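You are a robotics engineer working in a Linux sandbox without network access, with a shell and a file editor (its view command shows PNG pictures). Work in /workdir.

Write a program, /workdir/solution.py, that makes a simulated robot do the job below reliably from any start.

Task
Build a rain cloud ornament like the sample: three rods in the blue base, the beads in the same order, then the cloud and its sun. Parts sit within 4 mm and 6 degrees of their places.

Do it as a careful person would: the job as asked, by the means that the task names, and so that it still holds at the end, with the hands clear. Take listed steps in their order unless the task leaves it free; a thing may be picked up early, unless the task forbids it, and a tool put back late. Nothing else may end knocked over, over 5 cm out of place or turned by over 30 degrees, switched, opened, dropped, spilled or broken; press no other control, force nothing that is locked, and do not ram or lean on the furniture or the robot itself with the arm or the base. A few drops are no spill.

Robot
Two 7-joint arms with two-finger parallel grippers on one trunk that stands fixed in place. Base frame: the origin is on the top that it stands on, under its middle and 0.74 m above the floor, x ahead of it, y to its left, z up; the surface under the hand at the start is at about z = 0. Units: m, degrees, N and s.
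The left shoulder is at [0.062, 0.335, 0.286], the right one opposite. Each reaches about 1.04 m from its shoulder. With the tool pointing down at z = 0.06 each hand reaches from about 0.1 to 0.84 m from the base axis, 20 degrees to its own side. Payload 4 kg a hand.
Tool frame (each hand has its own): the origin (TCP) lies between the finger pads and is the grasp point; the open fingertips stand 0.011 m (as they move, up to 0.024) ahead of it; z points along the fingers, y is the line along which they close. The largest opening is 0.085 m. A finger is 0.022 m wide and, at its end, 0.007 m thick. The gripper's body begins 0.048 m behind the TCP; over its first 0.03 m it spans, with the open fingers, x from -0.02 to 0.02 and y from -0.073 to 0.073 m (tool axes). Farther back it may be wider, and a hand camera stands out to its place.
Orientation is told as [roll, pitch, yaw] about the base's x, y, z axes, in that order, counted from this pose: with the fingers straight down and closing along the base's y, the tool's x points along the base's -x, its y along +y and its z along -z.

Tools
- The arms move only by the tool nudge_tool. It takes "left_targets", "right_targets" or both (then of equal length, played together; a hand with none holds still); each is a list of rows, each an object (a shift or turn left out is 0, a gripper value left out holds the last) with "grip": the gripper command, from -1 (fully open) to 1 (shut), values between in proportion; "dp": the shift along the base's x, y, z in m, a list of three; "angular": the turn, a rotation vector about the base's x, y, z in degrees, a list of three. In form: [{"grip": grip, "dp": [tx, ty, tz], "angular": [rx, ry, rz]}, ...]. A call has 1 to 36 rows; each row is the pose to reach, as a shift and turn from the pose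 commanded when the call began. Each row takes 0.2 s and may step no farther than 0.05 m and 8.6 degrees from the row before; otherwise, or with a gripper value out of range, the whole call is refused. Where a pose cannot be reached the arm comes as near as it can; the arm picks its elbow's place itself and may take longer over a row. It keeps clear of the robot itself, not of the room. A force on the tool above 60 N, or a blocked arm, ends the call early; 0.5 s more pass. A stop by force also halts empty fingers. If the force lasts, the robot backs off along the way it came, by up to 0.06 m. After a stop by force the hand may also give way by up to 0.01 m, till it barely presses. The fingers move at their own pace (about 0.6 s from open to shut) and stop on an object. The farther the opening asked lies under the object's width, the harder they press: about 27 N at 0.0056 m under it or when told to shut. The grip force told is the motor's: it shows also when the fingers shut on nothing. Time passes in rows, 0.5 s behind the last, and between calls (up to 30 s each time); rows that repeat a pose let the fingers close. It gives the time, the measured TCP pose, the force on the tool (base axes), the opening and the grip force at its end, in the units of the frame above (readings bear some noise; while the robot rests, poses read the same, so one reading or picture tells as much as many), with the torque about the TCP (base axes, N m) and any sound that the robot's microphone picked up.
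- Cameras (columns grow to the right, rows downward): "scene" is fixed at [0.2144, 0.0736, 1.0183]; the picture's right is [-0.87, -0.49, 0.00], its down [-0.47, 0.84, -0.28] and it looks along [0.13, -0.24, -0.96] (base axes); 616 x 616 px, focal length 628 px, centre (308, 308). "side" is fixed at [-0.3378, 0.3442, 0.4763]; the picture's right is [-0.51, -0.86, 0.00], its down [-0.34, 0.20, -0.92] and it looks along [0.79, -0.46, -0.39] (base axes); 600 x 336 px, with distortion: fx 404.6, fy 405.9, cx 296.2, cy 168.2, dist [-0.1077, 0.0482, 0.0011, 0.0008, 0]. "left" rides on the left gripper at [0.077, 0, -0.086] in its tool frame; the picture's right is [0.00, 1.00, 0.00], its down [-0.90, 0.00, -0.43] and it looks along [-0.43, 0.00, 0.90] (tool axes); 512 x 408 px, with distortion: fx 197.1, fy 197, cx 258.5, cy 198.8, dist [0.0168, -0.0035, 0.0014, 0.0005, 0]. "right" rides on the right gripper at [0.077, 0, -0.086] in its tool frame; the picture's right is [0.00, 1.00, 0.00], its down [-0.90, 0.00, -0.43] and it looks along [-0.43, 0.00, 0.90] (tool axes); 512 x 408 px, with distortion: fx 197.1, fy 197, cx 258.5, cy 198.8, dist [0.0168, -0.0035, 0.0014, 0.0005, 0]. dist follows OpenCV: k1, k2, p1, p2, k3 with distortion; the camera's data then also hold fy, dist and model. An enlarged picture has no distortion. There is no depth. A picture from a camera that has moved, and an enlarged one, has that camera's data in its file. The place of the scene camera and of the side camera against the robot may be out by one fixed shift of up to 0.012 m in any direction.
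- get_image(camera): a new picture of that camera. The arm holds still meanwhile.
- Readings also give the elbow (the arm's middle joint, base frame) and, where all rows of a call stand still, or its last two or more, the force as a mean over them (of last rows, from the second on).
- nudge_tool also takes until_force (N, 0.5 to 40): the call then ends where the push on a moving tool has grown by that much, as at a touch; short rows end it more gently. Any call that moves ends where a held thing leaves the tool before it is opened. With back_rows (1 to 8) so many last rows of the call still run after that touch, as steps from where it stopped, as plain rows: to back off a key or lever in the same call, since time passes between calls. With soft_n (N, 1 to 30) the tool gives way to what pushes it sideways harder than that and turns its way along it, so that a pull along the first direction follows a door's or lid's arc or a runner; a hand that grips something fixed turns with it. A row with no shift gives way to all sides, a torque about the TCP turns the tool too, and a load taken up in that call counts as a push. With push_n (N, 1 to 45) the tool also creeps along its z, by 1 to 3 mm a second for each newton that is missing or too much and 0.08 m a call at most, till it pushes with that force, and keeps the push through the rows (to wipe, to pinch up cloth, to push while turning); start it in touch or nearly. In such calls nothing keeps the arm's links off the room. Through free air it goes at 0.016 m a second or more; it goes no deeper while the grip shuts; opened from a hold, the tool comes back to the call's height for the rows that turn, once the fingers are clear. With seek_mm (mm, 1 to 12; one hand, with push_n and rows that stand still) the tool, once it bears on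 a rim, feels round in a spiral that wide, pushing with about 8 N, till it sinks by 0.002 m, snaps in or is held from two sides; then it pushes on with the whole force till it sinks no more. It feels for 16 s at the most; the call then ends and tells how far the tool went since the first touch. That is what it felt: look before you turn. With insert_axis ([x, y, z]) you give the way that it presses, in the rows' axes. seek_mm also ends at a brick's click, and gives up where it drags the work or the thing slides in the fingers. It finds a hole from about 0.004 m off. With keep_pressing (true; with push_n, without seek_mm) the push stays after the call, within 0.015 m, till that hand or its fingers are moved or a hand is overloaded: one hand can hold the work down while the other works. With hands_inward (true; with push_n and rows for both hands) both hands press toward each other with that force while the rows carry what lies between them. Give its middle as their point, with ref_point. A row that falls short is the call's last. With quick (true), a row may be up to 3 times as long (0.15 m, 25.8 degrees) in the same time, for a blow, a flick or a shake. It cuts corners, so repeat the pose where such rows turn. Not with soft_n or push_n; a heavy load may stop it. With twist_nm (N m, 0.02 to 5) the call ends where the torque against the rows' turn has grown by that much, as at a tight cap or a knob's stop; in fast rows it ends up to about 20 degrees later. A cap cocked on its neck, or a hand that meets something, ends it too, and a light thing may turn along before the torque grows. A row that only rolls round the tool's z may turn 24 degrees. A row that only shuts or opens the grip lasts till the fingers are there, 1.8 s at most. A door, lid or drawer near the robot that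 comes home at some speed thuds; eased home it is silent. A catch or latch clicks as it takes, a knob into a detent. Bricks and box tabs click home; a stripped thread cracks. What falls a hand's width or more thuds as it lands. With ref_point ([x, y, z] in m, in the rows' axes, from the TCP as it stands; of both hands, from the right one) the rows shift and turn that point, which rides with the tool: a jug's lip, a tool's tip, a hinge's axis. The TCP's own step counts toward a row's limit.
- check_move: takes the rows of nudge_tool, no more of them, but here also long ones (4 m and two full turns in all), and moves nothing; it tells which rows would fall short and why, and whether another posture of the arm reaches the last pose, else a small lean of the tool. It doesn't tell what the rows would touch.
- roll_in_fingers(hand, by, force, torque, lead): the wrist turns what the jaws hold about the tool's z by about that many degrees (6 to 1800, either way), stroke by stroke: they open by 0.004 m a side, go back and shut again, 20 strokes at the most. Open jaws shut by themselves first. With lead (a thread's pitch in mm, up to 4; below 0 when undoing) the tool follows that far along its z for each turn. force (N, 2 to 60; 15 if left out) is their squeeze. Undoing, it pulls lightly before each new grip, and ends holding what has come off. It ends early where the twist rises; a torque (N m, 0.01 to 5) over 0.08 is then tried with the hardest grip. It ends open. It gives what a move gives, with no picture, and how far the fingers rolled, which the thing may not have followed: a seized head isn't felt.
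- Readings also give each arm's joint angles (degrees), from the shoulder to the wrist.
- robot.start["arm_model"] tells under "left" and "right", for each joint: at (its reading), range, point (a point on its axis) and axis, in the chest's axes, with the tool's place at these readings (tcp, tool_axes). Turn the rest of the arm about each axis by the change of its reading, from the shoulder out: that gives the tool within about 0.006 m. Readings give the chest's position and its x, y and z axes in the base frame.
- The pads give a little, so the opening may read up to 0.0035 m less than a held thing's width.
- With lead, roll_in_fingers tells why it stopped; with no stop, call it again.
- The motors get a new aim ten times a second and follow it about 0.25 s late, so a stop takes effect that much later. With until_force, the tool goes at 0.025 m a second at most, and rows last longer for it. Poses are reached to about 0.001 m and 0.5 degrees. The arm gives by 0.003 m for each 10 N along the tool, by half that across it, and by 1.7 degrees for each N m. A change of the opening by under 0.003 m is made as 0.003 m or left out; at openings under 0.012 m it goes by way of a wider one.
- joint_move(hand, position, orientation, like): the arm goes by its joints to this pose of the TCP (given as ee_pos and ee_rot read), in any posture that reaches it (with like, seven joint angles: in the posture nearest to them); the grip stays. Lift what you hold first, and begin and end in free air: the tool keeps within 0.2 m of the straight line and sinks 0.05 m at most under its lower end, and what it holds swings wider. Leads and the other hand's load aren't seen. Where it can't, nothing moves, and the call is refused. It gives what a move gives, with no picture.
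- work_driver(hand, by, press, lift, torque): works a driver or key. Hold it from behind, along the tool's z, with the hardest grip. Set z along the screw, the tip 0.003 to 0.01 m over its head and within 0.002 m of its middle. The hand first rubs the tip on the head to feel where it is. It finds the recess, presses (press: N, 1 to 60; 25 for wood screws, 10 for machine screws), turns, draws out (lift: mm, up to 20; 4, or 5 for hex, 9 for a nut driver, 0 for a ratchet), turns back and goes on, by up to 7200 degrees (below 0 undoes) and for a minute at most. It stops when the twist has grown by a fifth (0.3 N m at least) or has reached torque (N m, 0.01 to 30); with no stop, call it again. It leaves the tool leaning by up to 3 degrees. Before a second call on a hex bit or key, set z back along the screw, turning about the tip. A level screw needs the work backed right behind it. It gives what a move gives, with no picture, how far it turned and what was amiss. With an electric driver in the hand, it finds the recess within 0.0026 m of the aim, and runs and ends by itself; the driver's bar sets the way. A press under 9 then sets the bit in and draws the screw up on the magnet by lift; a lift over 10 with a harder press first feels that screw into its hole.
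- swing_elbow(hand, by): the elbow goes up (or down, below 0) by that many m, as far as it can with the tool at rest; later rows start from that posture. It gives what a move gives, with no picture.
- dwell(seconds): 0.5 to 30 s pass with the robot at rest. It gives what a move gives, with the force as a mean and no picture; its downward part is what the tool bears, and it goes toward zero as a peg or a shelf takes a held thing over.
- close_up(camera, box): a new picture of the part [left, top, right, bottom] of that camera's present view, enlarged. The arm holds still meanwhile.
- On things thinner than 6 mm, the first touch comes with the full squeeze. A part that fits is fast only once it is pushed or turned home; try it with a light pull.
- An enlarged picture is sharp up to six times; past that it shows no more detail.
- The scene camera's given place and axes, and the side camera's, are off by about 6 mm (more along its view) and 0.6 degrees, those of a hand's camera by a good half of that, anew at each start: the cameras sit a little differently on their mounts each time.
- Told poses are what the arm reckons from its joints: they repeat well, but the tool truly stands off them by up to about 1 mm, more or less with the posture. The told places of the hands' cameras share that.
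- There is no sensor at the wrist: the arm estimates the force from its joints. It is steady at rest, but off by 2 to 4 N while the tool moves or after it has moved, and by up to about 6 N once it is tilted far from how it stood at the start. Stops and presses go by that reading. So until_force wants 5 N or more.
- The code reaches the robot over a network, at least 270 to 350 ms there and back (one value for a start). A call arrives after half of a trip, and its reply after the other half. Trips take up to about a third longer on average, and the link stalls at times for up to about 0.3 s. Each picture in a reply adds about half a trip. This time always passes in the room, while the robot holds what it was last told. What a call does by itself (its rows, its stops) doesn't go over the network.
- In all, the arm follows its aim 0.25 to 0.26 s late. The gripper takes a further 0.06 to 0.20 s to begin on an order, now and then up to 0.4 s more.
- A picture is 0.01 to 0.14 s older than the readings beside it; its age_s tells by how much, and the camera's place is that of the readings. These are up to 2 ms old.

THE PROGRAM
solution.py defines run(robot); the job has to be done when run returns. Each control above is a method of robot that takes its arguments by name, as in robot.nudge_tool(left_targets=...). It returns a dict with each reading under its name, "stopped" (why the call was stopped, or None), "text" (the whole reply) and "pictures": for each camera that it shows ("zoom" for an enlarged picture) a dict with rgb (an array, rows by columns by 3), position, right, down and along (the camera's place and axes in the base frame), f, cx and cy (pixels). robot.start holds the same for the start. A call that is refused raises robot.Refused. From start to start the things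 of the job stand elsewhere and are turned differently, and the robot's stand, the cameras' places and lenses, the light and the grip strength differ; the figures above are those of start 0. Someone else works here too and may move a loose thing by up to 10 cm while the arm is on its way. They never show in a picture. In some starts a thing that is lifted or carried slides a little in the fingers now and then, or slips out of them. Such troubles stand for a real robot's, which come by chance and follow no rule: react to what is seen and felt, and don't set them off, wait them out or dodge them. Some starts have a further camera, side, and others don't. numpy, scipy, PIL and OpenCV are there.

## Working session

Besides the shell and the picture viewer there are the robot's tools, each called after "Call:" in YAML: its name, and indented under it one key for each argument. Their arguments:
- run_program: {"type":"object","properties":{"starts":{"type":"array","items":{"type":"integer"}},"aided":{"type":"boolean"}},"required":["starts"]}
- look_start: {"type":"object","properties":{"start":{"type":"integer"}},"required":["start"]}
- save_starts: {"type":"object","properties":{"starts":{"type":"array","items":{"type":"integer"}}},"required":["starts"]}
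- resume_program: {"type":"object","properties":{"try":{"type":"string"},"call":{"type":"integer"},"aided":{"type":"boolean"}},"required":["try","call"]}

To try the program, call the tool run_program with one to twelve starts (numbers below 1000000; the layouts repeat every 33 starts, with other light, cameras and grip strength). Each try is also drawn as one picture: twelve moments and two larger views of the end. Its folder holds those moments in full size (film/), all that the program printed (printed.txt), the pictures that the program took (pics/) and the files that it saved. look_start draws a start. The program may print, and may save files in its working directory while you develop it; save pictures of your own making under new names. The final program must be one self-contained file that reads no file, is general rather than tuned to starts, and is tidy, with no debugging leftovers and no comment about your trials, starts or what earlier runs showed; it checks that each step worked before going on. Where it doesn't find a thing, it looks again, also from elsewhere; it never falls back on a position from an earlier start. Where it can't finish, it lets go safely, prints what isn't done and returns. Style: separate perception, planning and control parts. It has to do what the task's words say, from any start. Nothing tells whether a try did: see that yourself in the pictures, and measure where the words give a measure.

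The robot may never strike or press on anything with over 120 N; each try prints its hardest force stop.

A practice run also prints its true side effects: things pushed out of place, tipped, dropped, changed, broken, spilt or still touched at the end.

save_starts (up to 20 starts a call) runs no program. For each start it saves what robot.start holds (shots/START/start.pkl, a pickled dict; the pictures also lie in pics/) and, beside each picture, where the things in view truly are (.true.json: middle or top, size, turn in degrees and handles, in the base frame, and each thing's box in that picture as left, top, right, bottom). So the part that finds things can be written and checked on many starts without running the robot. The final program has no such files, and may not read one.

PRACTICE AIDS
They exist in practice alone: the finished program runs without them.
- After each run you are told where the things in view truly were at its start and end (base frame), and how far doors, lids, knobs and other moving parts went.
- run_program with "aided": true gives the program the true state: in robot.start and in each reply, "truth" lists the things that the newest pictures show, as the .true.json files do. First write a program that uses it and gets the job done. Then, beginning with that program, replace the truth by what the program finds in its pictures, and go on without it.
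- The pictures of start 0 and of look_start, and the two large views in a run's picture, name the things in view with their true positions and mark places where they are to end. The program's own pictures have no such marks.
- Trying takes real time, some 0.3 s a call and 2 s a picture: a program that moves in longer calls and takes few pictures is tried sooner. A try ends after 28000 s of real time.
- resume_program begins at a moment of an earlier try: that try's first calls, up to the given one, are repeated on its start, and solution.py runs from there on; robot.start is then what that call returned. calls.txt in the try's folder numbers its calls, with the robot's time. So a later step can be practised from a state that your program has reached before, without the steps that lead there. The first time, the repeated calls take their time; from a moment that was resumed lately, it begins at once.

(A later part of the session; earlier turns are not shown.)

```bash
                self.scene.update(base, base.pose @ turn(z=0 if side == front else 180))
                return
        raise Setback("the base's lettering could not be seen")

    def measure(self, thing, view):
        """Corrects a thing's pose from a close view; forgets the thing if it is no longer there."""
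        if thing.kind == "bead":
            match = locate_bead(thing.middle, self.scene.floor(thing.middle), [view], 9 * MM, MM)
            thing.colour = bead_colour(match.pose, [view])
        elif thing.kind in ("rod", "sun"):
            shape = SHAPES["rod tip" if thing.kind == "rod" else "sun head"]
            match = locate(shape, [thing.pose], [view], Freedom((9, 9, 0.5), (0.3, 0.3, 3)), 8 * MM, 0.5 * MM)
        else:
            flips = (0, 180) if thing.kind == "cloud" else (0,)
            guesses = [thing.pose @ turn(z=flip + yaw) for flip in flips for yaw in (0, -1.5, 1.5)]
            match = locate(SHAPES[thing.kind], guesses, [view], RESTING, 8 * MM, MM)
        note('measure', thing, round(match.quality, 2), match.count, (match.pose - thing.pose)[:3, 3] * 1000, 'z', round(match.pose[2, 3] * 1000, 1), 'lean', round(Thing('bead', match.pose).lean), fit=(thing.kind, match.pose))  # DEV
        if match.quality < 0.42:
            self.scene.things.remove(thing)
            raise Setback(f"the {thing} is not where it was")
        self.scene.update(thing, match.pose)

    def check_around(self, hand, centre):
        """Corrects the poses of the things near one; forgets those that are no longer there."""
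        near = [thing for thing in self.scene.all("bead", "board", "cloud", "base", "holder")
                if thing is not centre and thing.seat is None
                and length(outline_points(thing.kind, thing.pose)[:, :2] - centre.middle[:2]).min() < 0.08]
        if not near:
            return
        view = hand.view_of(np.vstack([outline_points(thing.kind, thing.pose) for thing in near]), 0.01)
        for thing in near:
            if view.shows(outline_points(thing.kind, thing.pose)).mean() < 0.4:
                continue
            match = locate(SHAPES[thing.kind], [thing.pose], [view], Freedom((5, 5, 0.3), (0.1, 0.1, 2)), 4 * MM, MM)
            note('  near', thing, round(match.quality, 2), match.count, (match.pose - thing.pose)[:3, 3] * 1000, fit=(thing.kind, match.pose))  # DEV
            if match.quality > 0.5:
                self.scene.update(thing, match.pose)
            elif match.quality < 0.2 and self.scene.in_sight(thing.middle, view, [thing]):
                self.scene.things.remove(thing)
                raise Setback(f"the {thing} is not where it was")

    def measure_load(self, hand):
        view = hand.view_of(outline_points(hand.load.kind, hand.pose @ hand.load.pose), 0.012)
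        match = locate_held(hand.load, view)
        note('held', hand.load, round(match.quality, 2), match.count, (match.pose - hand.load.pose)[:3, 3] * 1000, turn_between(hand.load.pose, match.pose), 'w', hand.opening, fit=(hand.load.kind, view.tool @ match.pose), prior=hand.load.pose)  # DEV
        if match.quality > 0.4:
            hand.load.pose = match.pose

    def measure_mouth(self, hand, seat):
        """The displacement of what a part goes into or onto from where the base alone would have it."""
        base = self.scene.one("base")
        self.measure(base, hand.view_of(outline_points("base", base.pose), 0.012))
        if seat.kind == "rod":
            return np.eye(4)
        if seat.kind == "sun":
            cloud = base.pose @ CLOUD_SEAT
            view = hand.view_of(place(cloud, SLOT), 0.035)
            match = locate(SHAPES["cloud"], [cloud], [view], Freedom((4, 4, 0.4), (0.5, 0.3, 2)), 4 * MM, 0.4 * MM)
            note('mouth cloud', round(match.quality, 2), match.count, (inverse(cloud) @ match.pose)[:3, 3] * 1000, turn_between(cloud, match.pose), fit=('cloud', match.pose))  # DEV
            if match.quality < 0.35:
                raise Setback("the cloud's slot is not to be seen")
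            return match.pose @ inverse(cloud)
        rods = [rod.pose for rod in self.scene.fitted()
                if rod.kind == "rod" and (seat.kind == "cloud" or abs(rod.seat[0, 3] - seat.pose[0, 3]) < MM)]
        tips = np.array([place(rod, (0, 0, ROD_LENGTH)) for rod in rods])
        view = hand.view_of(tips, 0.015)
        matches = [locate(SHAPES["rod tip"], [rod], [view], Freedom((3, 3, 0.1), (0.5, 0.5, 0.1)), 3 * MM, 0.3 * MM)
                   for rod in rods]
        offsets = [place(match.pose, (0, 0, ROD_LENGTH)) - tip for match, tip in zip(matches, tips) if match.quality > 0.35]
        for match in matches: note('mouth rod', round(match.quality, 2), match.count, np.array(offsets).ravel() * 1000, fit=('rod tip', match.pose))  # DEV
        return shift(*(np.min(offsets, axis=0) + np.max(offsets, axis=0)) / 2) if offsets else np.eye(4)

    def shows_seated(self, seat, view):
        """Whether a view shows a part of the right kind and colour in a seat."""
        pose = self.scene.one("base").pose @ seat.pose
        shape = SHAPES[{"rod": "rod tip", "sun": "sun head"}.get(seat.kind, seat.kind)]
        match = locate(shape, [pose], [view], Freedom((2, 2, 2), (2, 2, 2)), 4 * MM, 0.6 * MM)
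        middle = shape.edges[:, 0].mean(axis=0)
        note('seated?', seat, round(match.quality, 2), match.count, (place(match.pose, middle) - place(pose, middle)) * 1000, turn_between(pose, match.pose), fit=(seat.kind, match.pose))  # DEV
        return (match.quality > 0.42 and length(place(match.pose, middle) - place(pose, middle)) < 4 * MM
                and length(turn_between(pose, match.pose)) < 6
                and (seat.kind != "bead" or bead_colour(match.pose, [view]) == seat.colour))

    def inspect(self, seats):
        """Those of some seats that are seen to be filled, from at most two side views."""
        base, filled = self.scene.one("base"), []
        points = np.vstack([outline_points("base", base.pose)] + [outline_points(s.kind, base.pose @ s.pose) for s in seats])
        for view in itertools.islice(self.side_views(base.pose, points, 0.27, self.near_side_first(base.pose)), 2):
            self.measure(base, view)
            filled += [seat for seat in seats if seat not in filled and self.shows_seated(seat, view)]
            if len(filled) == len(seats):
                break
        return filled


class Builder:
    """Puts the ornament together, part by part."""

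    ATTEMPTS = 8
    # Where the hand waits (mm back and aside) so that its camera sees past the held part.
    PEEKS = {"rod": (10, 0), "bead": (18, 0), "cloud": (40, 22), "sun": (15, 20)}

    def __init__(self, robot):
        self.hands = [Hand(robot, name) for name in ("left", "right")]
        around = [circle(*hand.arm.shoulder[:2], 0.14, 16) for hand in self.hands]
        around += [circle(*hand.pose[:2, 3], 0.05, 16) for hand in self.hands]
        self.scene = Scene(MAST_SOLIDS, np.vstack(around))
        self.arms = Arms(self.hands, self.scene)
        self.lookout = Lookout(self.arms)
        self.front = self.oriented_base = self.origin = None

    def build(self):
        """Does the job; gives a list of what is not done."""
        try:
            self.lookout.first_survey()
            self.lookout.search(Scene.COUNTS)
            if not self.scene.one("sample"):
                raise Setback("the sample was not found")
            order, self.front = self.lookout.read_sample()
        except Setback as setback:
            return [f"the whole ornament ({setback})"]
        seats = plan_seats(order)
        for number, seat in enumerate(seats):
            trouble = self.fill(seat)
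            if trouble:
                return [f"{seat} ({trouble})", *map(str, seats[number + 1:])]
        try:
            filled = self.lookout.inspect(seats)
        except Setback as setback:
            return [f"the last check ({setback})"]
        return [f"{seat} (not seen in its place)" for seat in seats if seat not in filled]

    def stand_clear(self):
        for hand in self.hands:
            if hand.load:
                self.put_back(hand)
            self.arms.withdraw(hand, 0.3)

    def fill(self, seat):
        """Brings a part to its seat, whatever goes wrong on the way; else gives the last setback."""
        trouble, unsure = None, False
        for _ in range(self.ATTEMPTS):
            try:
                self.take_stock(seat, trouble is not None)
                hand = next((hand for hand in self.hands if hand.load), None)
                if unsure and not hand and self.lookout.inspect([seat]):
                    return self.record(seat)
                unsure = False
                hand = hand or self.fetch(seat)
                target, mouth = self.line_up(hand, seat)
                unsure = True
                self.insert(hand, seat, target, mouth)
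                view = hand.view_of(outline_points(seat.kind, target), 0.05 if seat.kind == "bead" else 0.01)
                if self.lookout.shows_seated(seat, view):
                    return self.record(seat)
                raise Setback(f"the {seat} is not seen in its place")
            except Setback as setback:
                note('SETBACK', setback)  # DEV
                trouble = setback
                self.recover()
        return trouble

    def record(self, seat):
        self.scene.add(Thing(seat.kind, self.scene.one("base").pose @ seat.pose, seat.colour, seat.pose))

    def recover(self):
        for hand in self.hands:
            if hand.load and not self.holding(hand):
                hand.load = None
            if hand.pose[2, 3] < 0.2:
                self.arms.withdraw(hand, 0.22)

    def take_stock(self, seat, troubled):
        if troubled:
            self.lookout.search(["base"] + [seat.kind] * (not self.scene.loose(seat.kind, seat.colour)))
        base = self.scene.one("base")
        if not base:
            raise Setback("the base was not found")
        if base is not self.oriented_base:
            self.lookout.orient_base(self.front)
            self.oriented_base = base

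    @staticmethod
    def holding(hand):
        return hand.opening > {"bead": 17, "cloud": 11}.get(hand.load.kind, 3) * MM

    def choose(self, things, goals, hands, leeways=LEEWAYS):
        """The hand and the transfer that bring one of these things to a goal best, or None."""
        for leeway in leeways:
            options = [(hand, plan_transfer(hand.arm, self.arms.room(hand, [thing], leeway), thing, goals, hand.posture()))
                       for hand in hands for thing in things]
            options = [(hand, plan) for hand, plan in options if plan]
            if options:
                return min(options, key=lambda option: option[1].cost + 2 * option[0].pose[2, 3])
        return None

    def fetch(self, seat):
        """Takes a part for a seat in a way that lets it be put there; gives the hand that holds it."""
        for _ in range(5):
            parts = self.scene.loose(seat.kind, seat.colour)
            if not parts:
                raise Setback(f"no {seat} was found")
            goals = seat.goals(self.scene.one("base").pose)
            choice = self.choose([part for part in parts if part.kind != "bead" or part.lean < 30], goals, self.hands)
            if not choice:
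                self.rearrange(parts)
            elif self.take(*choice, goals):
                return choice[0]
        raise Setback(f"no {seat} can be taken")

    def rearrange(self, parts):
        """Stands one of these beads on a free spot, or else a bead that is in the way."""
        def distance(bead):
            return min(length(bead.middle - part.middle) for part in parts)

        for bead in sorted(self.scene.loose("bead"), key=distance):
            goals = standing_goals(free_spots(self.scene.room([bead]), [hand.arm for hand in self.hands], 4))
            choice = distance(bead) < 0.16 and self.choose([bead], goals, self.hands)
            if choice:
                if self.take(*choice, goals):
                    self.set_down(choice[0], goals)
                return
        raise Setback(f"the {parts[0]} is out of the hands' reach")

    def take(self, hand, plan, goals):
        """Looks at a thing from close by and picks it up; tells whether the plan still held."""
        thing, colour, upright = plan.thing, plan.thing.colour, plan.thing.lean < 30
        for _ in range(3):
            note('PLAN', thing, hand.name, round(plan.cost, 1), 'slant', round(angle_between(plan.pick[:3, 2], -UP)), 'open', plan.opening, thing.middle * 1000)  # DEV
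            hand.grip(plan.opening)
            self.arms.go_to(hand, raised(plan.pick, PICK_RISE))
            self.lookout.check_around(hand, thing)
            self.lookout.measure(thing, hand.view_of(outline_points(thing.kind, thing.pose), 0.014))
            choice = self.choose([thing], goals, [hand])
            if not choice or thing.colour != colour or (thing.lean < 30) != upright:
                return False
            plan = choice[1]
            if length(turn_between(hand.aim, plan.pick)) < 8:
                break
        above = raised(plan.pick, PICK_RISE)
        if length(turn_between(hand.aim, above)) >= 8:
            self.arms.go_to(hand, above)
        approach = straight_line(hand.aim, above) + straight_line(above, raised(plan.pick, 0.036), 0.02)
        if not (hand.follow(approach, plan.opening) and hand.feel(plan.pick, 4 * MM)):
            if hand.pose[2, 3] - plan.pick[2, 3] > 2.5 * MM:
                self.scene.things.remove(thing)
                raise Setback(f"the fingers met something on their way to the {thing}")
            hand.move(raised(hand.aim, MM))
        hand.grip(0.0)
        self.scene.things.remove(thing)
        note('grip', hand.opening, (hand.pose - plan.pick)[:3, 3] * 1000)  # DEV
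        if abs(hand.opening - plan.hold.width + MM) > 3 * MM:
            hand.grip(plan.opening)
            raise Setback(f"the fingers did not close on the {thing}")
        hand.load, self.origin = Thing(thing.kind, plan.hold.pose, thing.colour), plan.pick @ plan.hold.pose
        if not hand.move(above, 0.02) or not self.holding(hand):
            raise Setback(f"the {thing} did not come along")
        return True

    def plan_release(self, hand, goals):
        """The pose at which the held thing is best let go."""
        hold = Hold(hand.load.pose, hand.opening, 0.0)
        for leeway in LEEWAYS:
            target = plan_put(hand.arm, self.arms.room(hand, leeway=leeway), hold, goals, hand.posture())[1]
            if target is not None:
                return target
        return None

    def let_go(self, hand, rise):
        hand.grip(hand.opening + RELEASE_GAP)
        hand.load = None
        hand.move(raised(hand.aim, rise))

    def set_down(self, hand, goals):
        """Stands the held thing on the table and looks at how it came to rest."""
        target = self.plan_release(hand, goals)
        thing = Thing(hand.load.kind, self.origin if target is None else target, hand.load.colour)
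        tool = thing.pose @ inverse(hand.load.pose)
        self.arms.go_to(hand, raised(tool, PICK_RISE))
        if hand.move(raised(tool, 0.036)):
            hand.feel(tool, 3 * MM)
        self.let_go(hand, PICK_RISE)
        self.scene.add(thing)
        self.lookout.measure(thing, hand.view_of(outline_points(thing.kind, thing.pose), 0.014))

    def put_back(self, hand):
        with contextlib.suppress(Setback):
            self.set_down(hand, [])

    def peek(self, hand, seat, target):
        """The tool pose over a seat from which the camera sees both the part and where it goes."""
        seated = self.scene.one("base").pose @ seat.pose
        over = raised(target, seated[2, 3] - target[2, 3] + seat.entry + Seat.HOVER) @ inverse(hand.load.pose)
        aside = unit(over[:3, 1] * (1, 1, 0))
        back, sideways = np.multiply(self.PEEKS[seat.kind], MM)
        poses = [shift(*(share * back * np.cross(aside, UP) + side * sideways * aside)) @ over
                 for share in (1, 0.5, 0) for side in (1, -1)]
        joints = hand.arm.joints(poses)
        gaps = self.arms.space(hand, leeway=0.005).gaps(joints)
        scores = np.minimum(gaps, 8 * MM) + np.minimum(hand.arm.slack(joints) + 2, 0)
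        return poses[scores.argmax()]

    def line_up(self, hand, seat):
        """Holds the part over its seat and measures both; gives its pose to be and the mouth's offset."""
        base = self.scene.one("base")
        for attempt in range(4):
            target = self.plan_release(hand, seat.goals(base.pose))
            if target is None:
                self.put_back(hand)
                raise Setback(f"the {seat} can't be brought to its place as it is held")
            pose = self.peek(hand, seat, target)
            if attempt and length(turn_between(hand.aim, pose)) < 8 or attempt == 3:
                return target, mouth
            self.arms.go_to(hand, pose)
            if not self.holding(hand):
                raise Setback(f"the {seat} slipped out")
            mouth = self.lookout.measure_mouth(hand, seat)
            self.lookout.measure_load(hand)

    def insert(self, hand, seat, target, mouth):
        """Slides the held part into its seat by touch and lets it go."""
        lift = target[2, 3] - (self.scene.one("base").pose @ seat.pose)[2, 3]
        grasp = inverse(hand.load.pose)
        entry = mouth @ raised(target, seat.entry - lift) @ grasp
        home = (mouth @ target if seat.kind == "sun" else target) @ grasp
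        over = raised(entry, max(hand.aim[2, 3] - entry[2, 3], 8 * MM))
        start = raised(hand.aim, over[2, 3] - hand.aim[2, 3])
        free = (hand.follow([start] + straight_line(start, over, 0.015) + [over] + straight_line(over, raised(entry, 5 * MM)))
                and hand.feel(raised(entry, -6 * MM), 1.5 * MM))
        if free and entry[2, 3] - home[2, 3] > 0.02:
            free = hand.feel(raised(home, 5 * MM), 5 * MM)
        if free:
            free = hand.feel(raised(home, 0.0 if seat.kind == "bead" else -6 * MM), 1.5 * MM)
        depth = entry[2, 3] - hand.pose[2, 3]
        note('insert', seat, 'lift', round(lift * 1000), 'depth', round(depth * 1000, 1), 'short', round((hand.pose[2, 3] - home[2, 3]) * 1000, 1), free)  # DEV
        if not self.holding(hand):
            self.let_go(hand, depth + 0.05)
            return
        if depth < min(0.6 * seat.entry, 0.015) or free and seat.kind != "bead":
            hand.move(raised(hand.aim, max(depth, 0) + Seat.HOVER))
            raise Setback(f"the {seat} did not go in")
        self.let_go(hand, max(depth + Seat.HOVER, 0.055))


def run(robot):
    builder = Builder(robot)
    try:
        left = builder.build()
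    finally:
        builder.stand_clear()
    print("Not done: " + ", ".join(left) if left else "The ornament is built.")
EOF
sed -i 's/^import itertools/import contextlib\nimport itertools/' src/00_head.py
sed -i 's/^@dataclass\nclass Seat/X/' src/20_planning.py && python - <<'EOF'
p='/workdir/src/20_planning.py'; s=open(p).read(); open(p,'w').write(s.replace("@dataclass\nclass Seat:","@dataclass(eq=False)\nclass Seat:"))
EOF
cat > build.sh <<'EOF'
#!/bin/bash
# build.sh dev [extra files] | final
cd /workdir
if [ "$1" = final ]; then cat src/*.py | grep -v '# DEV$' > solution.py
else shift; cat src/*.py "$@" dev/wrap.py > solution.py; fi
python -m py_compile solution.py && (python -m pyflakes solution.py 2>/dev/null; wc -l solution.py)
EOF
chmod +x build.sh; ./build.sh dev; python - <<'EOF'
import sys; sys.path.insert(0,'/workdir/dev')
from data import *
import lay
S=src(); S.note=lambda *a,**k:None
st=lay.start(0)
for h in('left','right'):
    a=S.Arm(st['arm_model'][h],np.array(st['chest position'])); print(a.chain(S.high_posture(a,45))[2][0][:3,3])
# held fits on the aided data
import t_scene
S=t_scene.S
for s in (0,22):
    C=t_scene.cams(s)
    for e in pics(f'007_start{s}',['stage_bead','wide_rod','wide_cloud','stage_sun']):
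        v=S.View(e['pic'],C[e['hand']],e['opening'],e['pose'][:3,3]); k,p=e['load']; m=S.locate_held(S.Thing(k,p),v)
        c=S.place(v.tool@m.pose,(0,0,{'rod':.066,'bead':.0135,'cloud':.029,'sun':.029}[k])); T=tru(e,k)
        if T: t=min(T,key=lambda t:S.length(t['centre']-c)); print(e['i'],k,round(m.quality,2),m.count,(m.pose-p)[:3,3]*1000,'err',(c-t['centre'])*1000,round(S.Thing(k,v.tool@m.pose).lean,1),t['tilt'])
EOF
```

```text
1837 solution.py
[0.25 0.14 0.48]
[ 0.25 -0.14  0.48]
68 rod 0.65 94 [-4.52  0.26  7.24] err [ 0.   -1.79 -8.76] 0.1 0
89 rod 0.68 101 [-12.35   0.3   21.19] err [ -1.56   0.93 -23.98] 1.9 0
112 rod 0.71 94 [-8.82  0.09 16.15] err [ -4.14   1.78 -17.61] 0.7 0
134 bead 0.91 68 [0.01 0.03 0.03] err [ 0.29 -0.02 -0.21] 0.6 1
156 bead 0.85 61 [1.51 0.32 0.24] err [0.04 0.44 0.73] 2.2 2
179 bead 0.73 69 [-0.56 -0.08 -0.57] err [ 0.02  0.21 -0.22] 0.7 1
201 bead 0.76 73 [-0.08 -0.22 -0.23] err [ 0.07  0.49 -0.15] 1.5 1
236 bead 0.82 73 [ 0.38 -0.13  0.05] err [-0.43 -0.26  0.09] 1.1 1
257 bead 0.78 68 [-1.21  0.25 -1.4 ] err [-0.15  0.26  0.31] 2.5 3
282 bead 0.73 67 [-0.06 -0.02  0.36] err [-0.91 -0.35 -0.99] 0.6 0
304 bead 0.6 64 [-2.97  0.16 -2.55] err [-0.03 -0.07 -0.09] 0.7 1
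324 bead 0.64 62 [-5.63  0.1   6.34] err [-0.54  0.71 -0.38] 0.1 0
347 cloud 0.79 159 [-0.26 -0.02  0.59] err [-0.23  0.05 -0.77] 0.3 0
370 sun 0.75 104 [ 0.41  0.18 -0.81] err [1.03 0.04 0.77] 0.6 0
70 rod 0.69 123 [-10.96   0.25  18.38] err [ -1.12  -0.2  -22.16] 3.6 0
90 rod 0.64 118 [-7.71  0.03 16.15] err [ -1.04   1.41 -16.13] 0.7 0
113 rod 0.7 116 [-4.21  0.06  4.35] err [-0.38  1.03 -5.35] 1.0 0
134 bead 0.86 64 [ 0.4  -0.11 -0.02] err [-0.83  0.77  0.1 ] 1.0 1
154 bead 0.77 68 [ 0.73 -0.21 -1.08] err [-0.66 -0.17  0.81] 2.5 2
176 bead 0.83 70 [-1.6  -0.14  0.1 ] err [-0.95 -0.2   1.04] 1.4 1
208 bead 0.9 62 [-1.09 -0.56 -2.13] err [-0.34  0.01  0.8 ] 3.1 3
230 bead 0.78 63 [-2.43 -0.39 -2.88] err [-0.71 -0.2   0.95] 1.9 2
252 bead 0.78 68 [ 0.85  0.05 -0.61] err [-0.77  0.13  0.39] 0.7 0
274 bead 0.38 76 [ 0.72 -0.26  0.84] err [-1.21 -0.56 -1.18] 10.3 15
296 bead 0.84 62 [-1.16  0.1  -1.29] err [-0.27 -0.15  0.45] 0.7 0
352 bead 0.89 68 [ 0.22  0.07 -0.03] err [-0.56 -0.07  0.39] 0.5 0
376 cloud 0.75 163 [-0.14 -0.12  0.29] err [ 0.36  0.67 -0.46] 0.8 1
398 sun 0.51 116 [ 1.13 -0.08 -0.57] err [0.14 0.91 1.21] 0.2 0
```

```bash
cd /workdir && wc -l src/*.py dev/*.py && cat build.sh && cat src/00_head.py src/05_shapes.py
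```

```text
   136 src/00_head.py
    89 src/05_shapes.py
    36 src/06_models.py
   202 src/10_fit.py
   235 src/12_scene.py
   420 src/20_planning.py
   179 src/30_control.py
   507 src/40_job.py
    58 dev/base.py
    59 dev/data.py
    51 dev/fing.py
    17 dev/grid.py
   127 dev/job_aided.py
    45 dev/job_calib.py
    13 dev/k0.py
    17 dev/lay.py
    22 dev/mock.py
    15 dev/mont.py
    38 dev/mv.py
    22 dev/rect.py
    43 dev/sf1.py
    40 dev/sf2.py
    18 dev/shapefit.py
    22 dev/sheet.py
    35 dev/t_scene.py
    33 dev/wrap.py
  2479 total
#!/bin/bash
# build.sh dev [extra files] | final
cd /workdir
if [ "$1" = final ]; then cat src/*.py | grep -v '# DEV$' > solution.py
else shift; cat src/*.py "$@" dev/wrap.py > solution.py; fi
python -m py_compile solution.py && (python -m pyflakes solution.py 2>/dev/null; wc -l solution.py)
"""Builds the rain cloud ornament after its sample: rods, beads, cloud and sun."""
import contextlib
import itertools
from dataclasses import dataclass

import cv2
import numpy as np
from scipy import ndimage
from scipy.spatial.transform import Rotation

# ======================================================================================
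# Geometry and the shapes of the parts (metres, degrees; a pose is a 4 x 4 matrix)
# ======================================================================================

MM = 0.001
UP = np.array([0.0, 0.0, 1.0])


def shift(x=0.0, y=0.0, z=0.0):
    pose = np.eye(4)
    pose[:3, 3] = x, y, z
    return pose


def turn(x=0.0, y=0.0, z=0.0):
    """The pose turned by this rotation vector."""
    pose = np.eye(4)
    pose[:3, :3] = cv2.Rodrigues(np.radians([x, y, z]).astype(float))[0]
    return pose


def place(pose, points):
    """Points of a frame, told in the frame in which its pose is given."""
    return np.asarray(points, float) @ pose[:3, :3].T + pose[:3, 3]


def inverse(pose):
    return np.linalg.inv(pose)


def length(vectors):
    return np.linalg.norm(vectors, axis=-1)


def unit(vectors):
    return vectors / np.maximum(length(vectors), 1e-12)[..., None]


def bearing(vector):
    return np.degrees(np.arctan2(vector[1], vector[0]))


def angle_between(a, b):
    return np.degrees(np.arccos(np.clip(unit(a) @ unit(b), -1, 1)))


def turn_between(start, end):
    """The rotation vector, in the outer frame, that leads from one pose to the other."""
    return Rotation.from_matrix(end[:3, :3] @ start[:3, :3].T).as_rotvec(degrees=True)


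def raised(pose, height):
    return shift(z=height) @ pose


def straight_line(start, end, step=0.04, turn_step=7.5):
    """Evenly spaced poses after start, up to and including end."""
    way, spin = end[:3, 3] - start[:3, 3], turn_between(start, end)
    count = int(max(length(way) / step, length(spin) / turn_step)) + 1
    bare = shift(*-start[:3, 3]) @ start
    return [shift(*(start[:3, 3] + way * part)) @ turn(*(spin * part)) @ bare
            for part in np.arange(1, count + 1) / count]


TOOL_DOWN = turn(y=180)
MOUNT = shift(0.0768, 0, -0.0864) @ turn(y=-25.48) @ turn(z=90)  # a hand's camera in its tool frame

# Every part's frame has its origin in the middle of its foot, z up and x along its length.
# The lettered front of the base looks along -y, and the cloud's slot is at its +x end.
BASE_SIZE = np.array([150, 72, 30]) * MM
HOLES = np.array([[-42, 0, 30], [0, 0, 30], [42, 0, 30]]) * MM
HOLE_DEPTH = 24 * MM
ROD_LENGTH = 132 * MM
BEAD_HEIGHT = 27 * MM
BEAD_BELLY = 9 * MM
POCKET_DEPTH = 16 * MM
SLOT = np.array([41.9, 0, 36.1]) * MM
SLOT_DEPTH = 14 * MM
ROD_TOP = BASE_SIZE[2] - HOLE_DEPTH + ROD_LENGTH
CLOUD_SEAT = shift(z=ROD_TOP - POCKET_DEPTH)
SUN_IN_CLOUD = shift(*SLOT) @ shift(z=-SLOT_DEPTH)
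BASE_IN_SAMPLE = shift(z=40 * MM)
RODS_IN_HOLDER = [shift(x * MM, 50 * MM, 10 * MM) for x in (-55, -10, 35)]
SUN_IN_HOLDER = shift(55 * MM, 5 * MM, 10 * MM)


def bead_seat(rod, level):
    return shift(*HOLES[rod]) @ shift(z=level * BEAD_HEIGHT)


# Rounded boxes that enclose each kind of thing: middle, half sizes, rounding (mm).
SOLIDS = {
    "base": [((0, 0, 15), (75, 36, 15), 0)],
    "rod": [((0, 0, 66), (0, 0, 63), 3)],
    "bead": [((0, 0, 12.5), (0, 0, 3.5), 12.5)],
    "cloud": [((0, 0, 18), (72.5, 7.5, 18), 0), ((-13, 0, 45), (38, 7.5, 13), 0)],
    "sun": [((0, 0, 39), (19, 3, 19), 0), ((0, 0, 10), (7, 3, 10), 0)],
    "holder": [((0, 0, 12.5), (85, 65, 12.5), 0), ((-10, 50, 20), (65, 12.5, 20), 0)],
    "board": [((0, 0, 6), (75, 75, 6), 0)] + [((x, y, 14), (0, 0, 4), 2.5)
                                              for x in (-48, 0, 48) for y in (-48, 0, 48)],
    "sample": [((0, 0, 20), (90, 50, 20), 0), ((0, 0, 55), (75, 36, 15), 2), ((0, 0, 157), (70, 10, 85), 6)],
}


@dataclass(eq=False)
class Thing:
    kind: str
    pose: np.ndarray
    colour: str = ""
    seat: np.ndarray = None  # its pose in the base's frame, once it is part of the ornament

    @property
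    def middle(self):
        return place(self.pose, np.array(SOLIDS[self.kind][0][0]) * MM)

    @property
    def lean(self):
        return angle_between(self.pose[:3, 2], UP)

    def __str__(self):
        return f"{self.colour} {self.kind}".strip()


class Setback(Exception):
    """A step did not work out; the scene has to be looked at afresh."""



@dataclass
class Shape:
    """What a thing shows to a camera.

    An edge row holds a point, the edge's direction and the normals of the two faces that meet
    there; creases are the edges that show even where they are not on the outline. A wall row
    holds a corner and two sides of a face that may hide edges.
    """
    edges: np.ndarray
    creases: np.ndarray
    walls: np.ndarray

    def __add__(self, other):
        return Shape(np.r_[self.edges, other.edges], np.r_[self.creases, other.creases],
                     np.r_[self.walls, other.walls])

    def at(self, pose):
        edges, walls = self.edges @ pose[:3, :3].T, self.walls @ pose[:3, :3].T
        edges[:, 0] += pose[:3, 3]
        walls[:, 0] += pose[:3, 3]
        return Shape(edges, self.creases, walls)

    def between(self, low, high):
        """Only the edges between two heights."""
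        kept = (self.edges[:, 0, 2] > low) & (self.edges[:, 0, 2] < high)
        return Shape(self.edges[kept], self.creases[kept], self.walls)


def edge_rows(starts, ends, normals, other_normals, spacing):
    rows = []
    for start, end, *faces in zip(*(np.reshape(a, (-1, 3)) for a in (starts, ends, normals, other_normals))):
        count = max(1, round(length(end - start) / spacing))
        rows += [((start + (end - start) * (k + 0.5) / count) * MM, unit(end - start), *faces) for k in range(count)]
    return np.array(rows)


def skin(rings, spacing):
    """The closed surface over anticlockwise rings of points (mm), from the lowest ring up."""
    onward = np.roll(rings, -1, axis=1)
    sides = unit(np.cross((onward - rings)[:-1], np.diff(rings, axis=0)))
    cap = np.broadcast_to(UP, sides[:1].shape)
    edges = np.r_[edge_rows(rings, onward, np.r_[-cap, sides], np.r_[sides, cap], spacing),
                  edge_rows(rings[:-1], rings[1:], np.roll(sides, 1, axis=1), sides, spacing)]
    return Shape(edges, (edges[:, 2] * edges[:, 3]).sum(axis=1) < 0.75, np.empty((0, 3, 3)))


def prism(outline, low, high, spacing):
    rings = np.array([np.c_[outline, np.full(len(outline), z)] for z in (low, high)], float)
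    shape = skin(rings, spacing)
    shape.walls = np.stack([rings[0], np.roll(rings[0], -1, axis=0) - rings[0], rings[1] - rings[0]], axis=1) * MM
    return shape


def plate(outline, thickness, spacing):
    """A cut-out that stands upright in the x-z plane."""
    return prism(outline, -thickness / 2, thickness / 2, spacing).at(turn(x=90))


def lathe(profile, sides, spacing):
    return skin(np.array([np.c_[circle(0, 0, r, sides), np.full(sides, z)] for z, r in profile]), spacing)


def wire(points, spacing, facing=(1, 0, 0)):
    """Edges from point to point (mm) that show from one side."""
    normals = np.broadcast_to(facing, points[1:].shape)
    edges = edge_rows(points[:-1], points[1:], normals, normals, spacing)
    return Shape(edges, np.ones(len(edges), bool), np.empty((0, 3, 3)))


def rim(outline, height, spacing):
    """The edge of an opening in a top face."""
    return wire(np.c_[np.r_[outline, outline[:1]], np.full(len(outline) + 1, height)], spacing, UP)


def arc(x, y, radius, start, end, count):
    angles = np.radians(np.linspace(start, end, count))
    return np.c_[x + radius * np.cos(angles), y + radius * np.sin(angles)]


def circle(x, y, radius, sides):
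    return arc(x, y, radius, 0, 360 - 360 / sides, sides)


def rectangle(left, right, near, far):
    return np.array([(left, near), (right, near), (right, far), (left, far)])
```

```bash
cd /workdir && cat src/06_models.py src/10_fit.py
```

```text
def finger_shape():
    """The pads of the wide open fingers and the ridge of the palm, in the tool frame."""
    pad = plate(np.vstack([[(-11.9, -26.1), (12.5, -26.1)], arc(3.4, 2.8, 9.1, 0, 90, 6),
                           arc(-2.8, 2.8, 9.1, 90, 180, 6)]), 5.1, 1.5)
    ridge = np.array([(10.65, y, -49.1 if y else -51.2) for y in (-14.7, -7.4, 0, 7.4, 14.7)])
    return pad.at(shift(y=45.7 * MM)) + pad.at(shift(y=-45.7 * MM)) + wire(ridge, 1)


def make_shapes():
    corners = [(65, 26, 0), (-65, 26, 90), (-65, -26, 180), (65, -26, 270)]
    block = prism(np.vstack([arc(x, y, 10, start, start + 90, 4) for x, y, start in corners]), 0, 30, 4)
    rod = lathe([(0, 1.25), (2.7, 3), (129.3, 3), (132, 1.25)], 16, 2.5)
    bead = lathe([(0, 8.4), (3.6, 11.1), (8.9, 12.5), (14.6, 11.8), (21.7, 8.7), (27, 5.45)], 24, 2.5)
    cloud = plate(np.vstack([arc(55.7, 18.05, 18.05, -90, 90, 19), arc(5.5, 30.4, 20.9, 16, 120, 12),
                             arc(-28.6, 33.85, 24.4, 31, 170, 16), arc(-55.8, 17.15, 17.15, 81, 270, 19)]), 14.7, 3)
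    star = np.where(np.arange(21) % 2, 15.6, 21)[:, None] * arc(0, 0, 1, -60, 240, 21) + (0, 39)
    taper = np.array([np.c_[rectangle(-x, x, -y, y), np.full(4, z)] for x, y, z in ((6, 2, 0), (7, 3, 2.5))])
    sun = plate(np.vstack([[(7, 2.5), (7, 22.4)], star, [(-7, 22.4), (-7, 2.5)]]), 6, 1.5) + skin(taper, 1.5)
    slot = rim(rectangle(-7.2, 7.2, -3.1, 3.1), 0, 1).at(shift(*SLOT))
    return {
        "fingers": finger_shape(),
        "base": sum((rim(circle(x, 0, 3.2, 12), 29.2, 4) for x in HOLES[:, 0] / MM), block),
        "rod": rod,
        "rod tip": rod.between(ROD_LENGTH - 20 * MM, 1),
        "bead": bead + rim(circle(0, 0, 3.5, 16), 27, 2) + rim(circle(0, 0, 3.5, 16), 0, 2).at(turn(x=180)),
        "cloud": cloud + slot,
        "sun": sun,
        "sun head": sun.between(SLOT_DEPTH + 3 * MM, 1),
        "board": prism(rectangle(-75, 75, -75, 75), 0, 12, 6),
        "holder": (prism(rectangle(-85, 85, -37.3, 65), 0, 24.8, 6) + prism(rectangle(-85, 85, -65, -52.3), 0, 24.8, 6)
                   + prism(rectangle(-75, 55, 38, 62), 24.8, 40, 4)).between(0.001, 1),
        "sample": prism(rectangle(-90, 90, -50, 50), 0, 40, 6) + (block + cloud.at(CLOUD_SEAT)).at(BASE_IN_SAMPLE),
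    }


SHAPES = make_shapes()


# ======================================================================================
# Perception
# ======================================================================================


@dataclass
class Camera:
    """What has been learnt about a hand's camera: its seat on the hand and its colour cast."""
    mount: np.ndarray
    cast: np.ndarray


def pick_up(image, pixels):
    """The image's values at pixels (rows x columns x 2); zero outside it."""
    pixels = np.clip(pixels, -9, 9999).astype(np.float32)
    return cv2.remap(image, pixels, None, cv2.INTER_LINEAR, borderMode=cv2.BORDER_CONSTANT)


class View:
    """An enlarged picture from a hand's camera, with its edges and colours worked out."""

    def __init__(self, picture, camera, opening, tcp=None):
        told = np.eye(4)
        told[:3] = np.transpose([picture[key] for key in ("right", "down", "along", "position")])
        told[:3, :3] = Rotation.from_matrix(told[:3, :3]).as_matrix()
        self.tool, self.camera = told @ inverse(MOUNT), camera
        if tcp is not None:
            self.tool[:3, 3] = tcp
        self.focal, self.centre = picture["f"], np.array([picture["cx"], picture["cy"]]) - 0.5
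        self.rgb = cv2.GaussianBlur(np.float32(picture["rgb"]), (0, 0), 0.9)
        self.size = np.array(self.rgb.shape[1::-1])
        balls = hand_balls(opening)
        self.fingers = balls[balls[:, 2] > -0.075]
        self._find_edges()

    def _find_edges(self):
        """Keeps each pixel's contrast and the direction across it, the latter at twice its angle."""
        dx, dy = (cv2.Sobel(self.rgb, -1, *order, scale=1 / 8) for order in ((1, 0), (0, 1)))
        xx, yy, xy = (dx * dx).mean(axis=2), (dy * dy).mean(axis=2), (dx * dy).mean(axis=2)
        self.contrast = np.sqrt(xx + yy)
        noise = 2 * np.median(self.contrast) + 0.5
        self.grain = np.dstack([xx - yy, 2 * xy]) / (xx + yy + noise ** 2)[..., None]
        angle = np.arctan2(2 * xy, xx - yy) / 2
        across, pixels = np.dstack([np.cos(angle), np.sin(angle)]), np.dstack(np.indices(angle.shape)[::-1])
        beside = np.maximum(pick_up(self.contrast, pixels + across), pick_up(self.contrast, pixels - across))
        self.crests = (self.contrast >= beside) & (self.contrast > noise)
        self._spread = None, None

    def spread_edges(self, blur):
        """The directions of the edges, spread over about so many pixels."""
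        blur = 1.3 ** round(np.log(max(blur, 1)) / np.log(1.3))
        if self._spread[0] != blur:
            field = cv2.GaussianBlur(self.grain * self.crests[..., None], (0, 0), blur) * np.float32(2.5 * blur)
            self._spread = blur, field / np.maximum(length(field), 1)[..., None]
        return self._spread[1]

    @property
    def pose(self):
        return self.tool @ self.camera.mount

    def project(self, points):
        local = place(inverse(self.pose), points)
        return self.centre + self.focal * local[..., :2] / np.maximum(local[..., 2:], 1e-4)

    def scale(self, point):
        """Pixels per metre at a point."""
        return self.focal / max(place(inverse(self.pose), point)[2], 0.02)

    def frames(self, points, margin=4):
        pixels = self.project(points)
        return ((pixels > margin) & (pixels < self.size - 1 - margin)).all(axis=-1)

    def shows(self, points):
        """Which points are in the picture and not behind the fingers."""
        eye = self.camera.mount[:3, 3]
        rays, balls = place(inverse(self.tool), points) - eye, self.fingers[:, :3] - eye
        along = unit(rays) @ balls.T
        hidden = (length(balls) ** 2 - along ** 2 < self.fingers[:, 3] ** 2) & (along < length(rays)[:, None])
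        return self.frames(points) & ~hidden.any(axis=1)

    def tones(self, points):
        """Logarithms of red, green and blue at points (rows x columns x 3), free of colour cast."""
        return np.log(pick_up(self.rgb, self.project(points)) + 8) - self.camera.cast


def visible_edges(shape, pose, view):
    """The points and directions of the edges that a view shows of a shape at a pose."""
    points, directions, one, other = shape.edges.transpose(1, 0, 2)
    sight = unit(place(inverse(pose), view.pose[:3, 3]) - points)
    facing = np.array([(one * sight).sum(axis=1), (other * sight).sum(axis=1)])
    outline = (facing.max(axis=0) > 0) & (facing.min(axis=0) <= 0)
    seen = np.flatnonzero(outline | shape.creases & (facing.min(axis=0) > 0.1))
    seen = seen[view.shows(place(pose, points[seen]))]
    corners, first, second = shape.walls.transpose(1, 0, 2)
    normals = np.cross(first, second)
    offsets = points[seen, None] - corners
    reach = -(offsets * normals).sum(axis=2) / (sight[seen] @ normals.T + 1e-15)
    hits = offsets + reach[..., None] * sight[seen, None]
    within = [np.abs((hits * side).sum(axis=2) / length(side) ** 2 - 0.5) < 0.5 for side in (first, second)]
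    seen = seen[~((reach > 0.5 * MM) & within[0] & within[1]).any(axis=1)]
    return points[seen], directions[seen]


def drawn(view, pose, points, directions):
    """Edges as a view pictures them: pixels, normals, and the normals at twice their angle."""
    pixels = view.project(place(pose, points))
    along = unit(view.project(place(pose, points + directions * 1e-4)) - pixels)
    x, y = -along[:, 1], along[:, 0]
    return pixels, np.c_[x, y], np.c_[x * x - y * y, 2 * x * y]


def nearest_edges(view, pixels, normals, doubled, reach):
    """How far along each normal the picture has a matching edge, and how clear that is (0 to 1)."""
    steps = np.arange(-np.ceil(reach) - 1, np.ceil(reach) + 2)
    line = pixels[:, None] + steps[:, None] * normals[:, None]
    contrast = pick_up(view.contrast, line)
    clear = np.clip((pick_up(view.grain, line) * doubled[:, None]).sum(axis=2) * 2 - 0.7, 0, 1)[:, 1:-1]
    before, here, after = contrast[:, :-2], contrast[:, 1:-1], contrast[:, 2:]
    clear *= (here >= before) & (here > after)
    offsets = steps[1:-1] + np.clip(0.5 * (after - before) / np.maximum(2 * here - before - after, 1e-6), -1, 1)
    best = np.arange(len(pixels)), (clear * here ** 0.4 * np.exp(-1.5 * (offsets / reach) ** 2)).argmax(axis=1)
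    return offsets[best], clear[best]


@dataclass
class Match:
    """A fitted pose, the share of the shape's edges that were found there, and how many were sought."""
    pose: np.ndarray
    quality: float = 0.0
    count: int = 0


@dataclass
class Freedom:
    """How far a pose is likely to be off: shifts (mm) and turns (degrees) in the axes of a frame."""
    shifts: tuple
    turns: tuple
    frame: np.ndarray = None  # without one, the base's axes at the middle of the shape


RESTING = Freedom((50, 50, 1), (0.2, 0.2, 20))


def best_offset(shape, pose, views, offsets, step):
    """The score of the shift, among offsets about step apart, at which a shape's edges fit best."""
    scores, count = np.zeros(len(offsets)), 0
    for view in views:
        points, directions = visible_edges(shape, pose, view)
        if len(points):
            sparse = slice(None, None, len(points) // 150 + 1)
            doubled = drawn(view, pose, points[sparse], directions[sparse])[2]
            field = view.spread_edges(0.7 * step * view.scale(pose[:3, 3]))
            found = pick_up(field, view.project(place(pose, points[sparse]) + offsets[:, None]))
            scores += (found * doubled).sum(axis=2).mean(axis=1) * len(points)
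            count += len(points)
    return scores.max() / (count + 10), offsets[scores.argmax()]


def refine(shape, guess, views, freedom, offset=(0, 0, 0), slack=2 * MM):
    """Draws a shape, from a guess shifted by offset, onto the edges within slack of it."""
    frame = shift(*place(guess, shape.edges[:, 0].mean(axis=0))) if freedom.frame is None else freedom.frame
    spread = np.r_[np.multiply(freedom.shifts, MM), freedom.turns]
    change = np.r_[offset @ frame[:3, :3], 0, 0, 0] / spread
    local = inverse(frame) @ guess

    def posed(amounts):
        return frame @ shift(*(amounts * spread)[:3]) @ turn(*(amounts * spread)[3:]) @ local

    for narrowing in (1, 1, 0.7, 0.5, 0.3, 0.15, 0, 0):
        pose, nudged = posed(change), [posed(change + nudge) for nudge in np.eye(6) * 1e-4]
        stiffness, pull, found = np.eye(6), -change, []
        for view in views:
            points, directions = visible_edges(shape, pose, view)
            if not len(points):
                continue
            scale = view.scale(place(pose, points.mean(axis=0)))
            reach = 1.5 + scale * (0.2 * MM + slack * narrowing)
            pixels, normals, doubled = drawn(view, pose, points, directions)
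            misses, clear = nearest_edges(view, pixels, normals, doubled, reach)
            slopes = ((view.project([place(p, points) for p in nudged]) - pixels) * normals).sum(axis=2) / 1e-4
            weights = clear / (1 + (2.5 * misses / reach) ** 2) * min(1, 80 / len(points)) * (2 / reach)
            stiffness, pull = stiffness + (slopes * weights) @ slopes.T, pull + slopes @ (weights * misses)
            found += list(clear * np.exp(-(misses / reach * 1.3) ** 4))
        change = change + np.linalg.solve(stiffness, pull)
    return Match(posed(change), np.sum(found) / (len(found) + 5), len(found))


def grid(reach, step, axes=np.eye(3)[:2]):
    """Offsets about step apart along some axes, out to reach (one value, or one for each axis)."""
    spans = [np.arange(-round(r / step), round(r / step) + 1) * step for r in np.broadcast_to(reach, len(axes))]
    return np.array(list(itertools.product(*spans))) @ axes


def locate(shape, guesses, views, freedom, reach, step, axes=np.eye(3)[:2]):
    """The best match of a shape within reach of any of the guessed poses."""
    offsets = grid(reach, step, axes)
    tries = sorted(((*best_offset(shape, guess, views, offsets, step), guess) for guess in guesses),
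                   key=lambda attempt: -attempt[0])
    return max((refine(shape, guess, views, freedom, offset, step) for _, offset, guess in tries[:4]),
               key=lambda match: match.quality)
```

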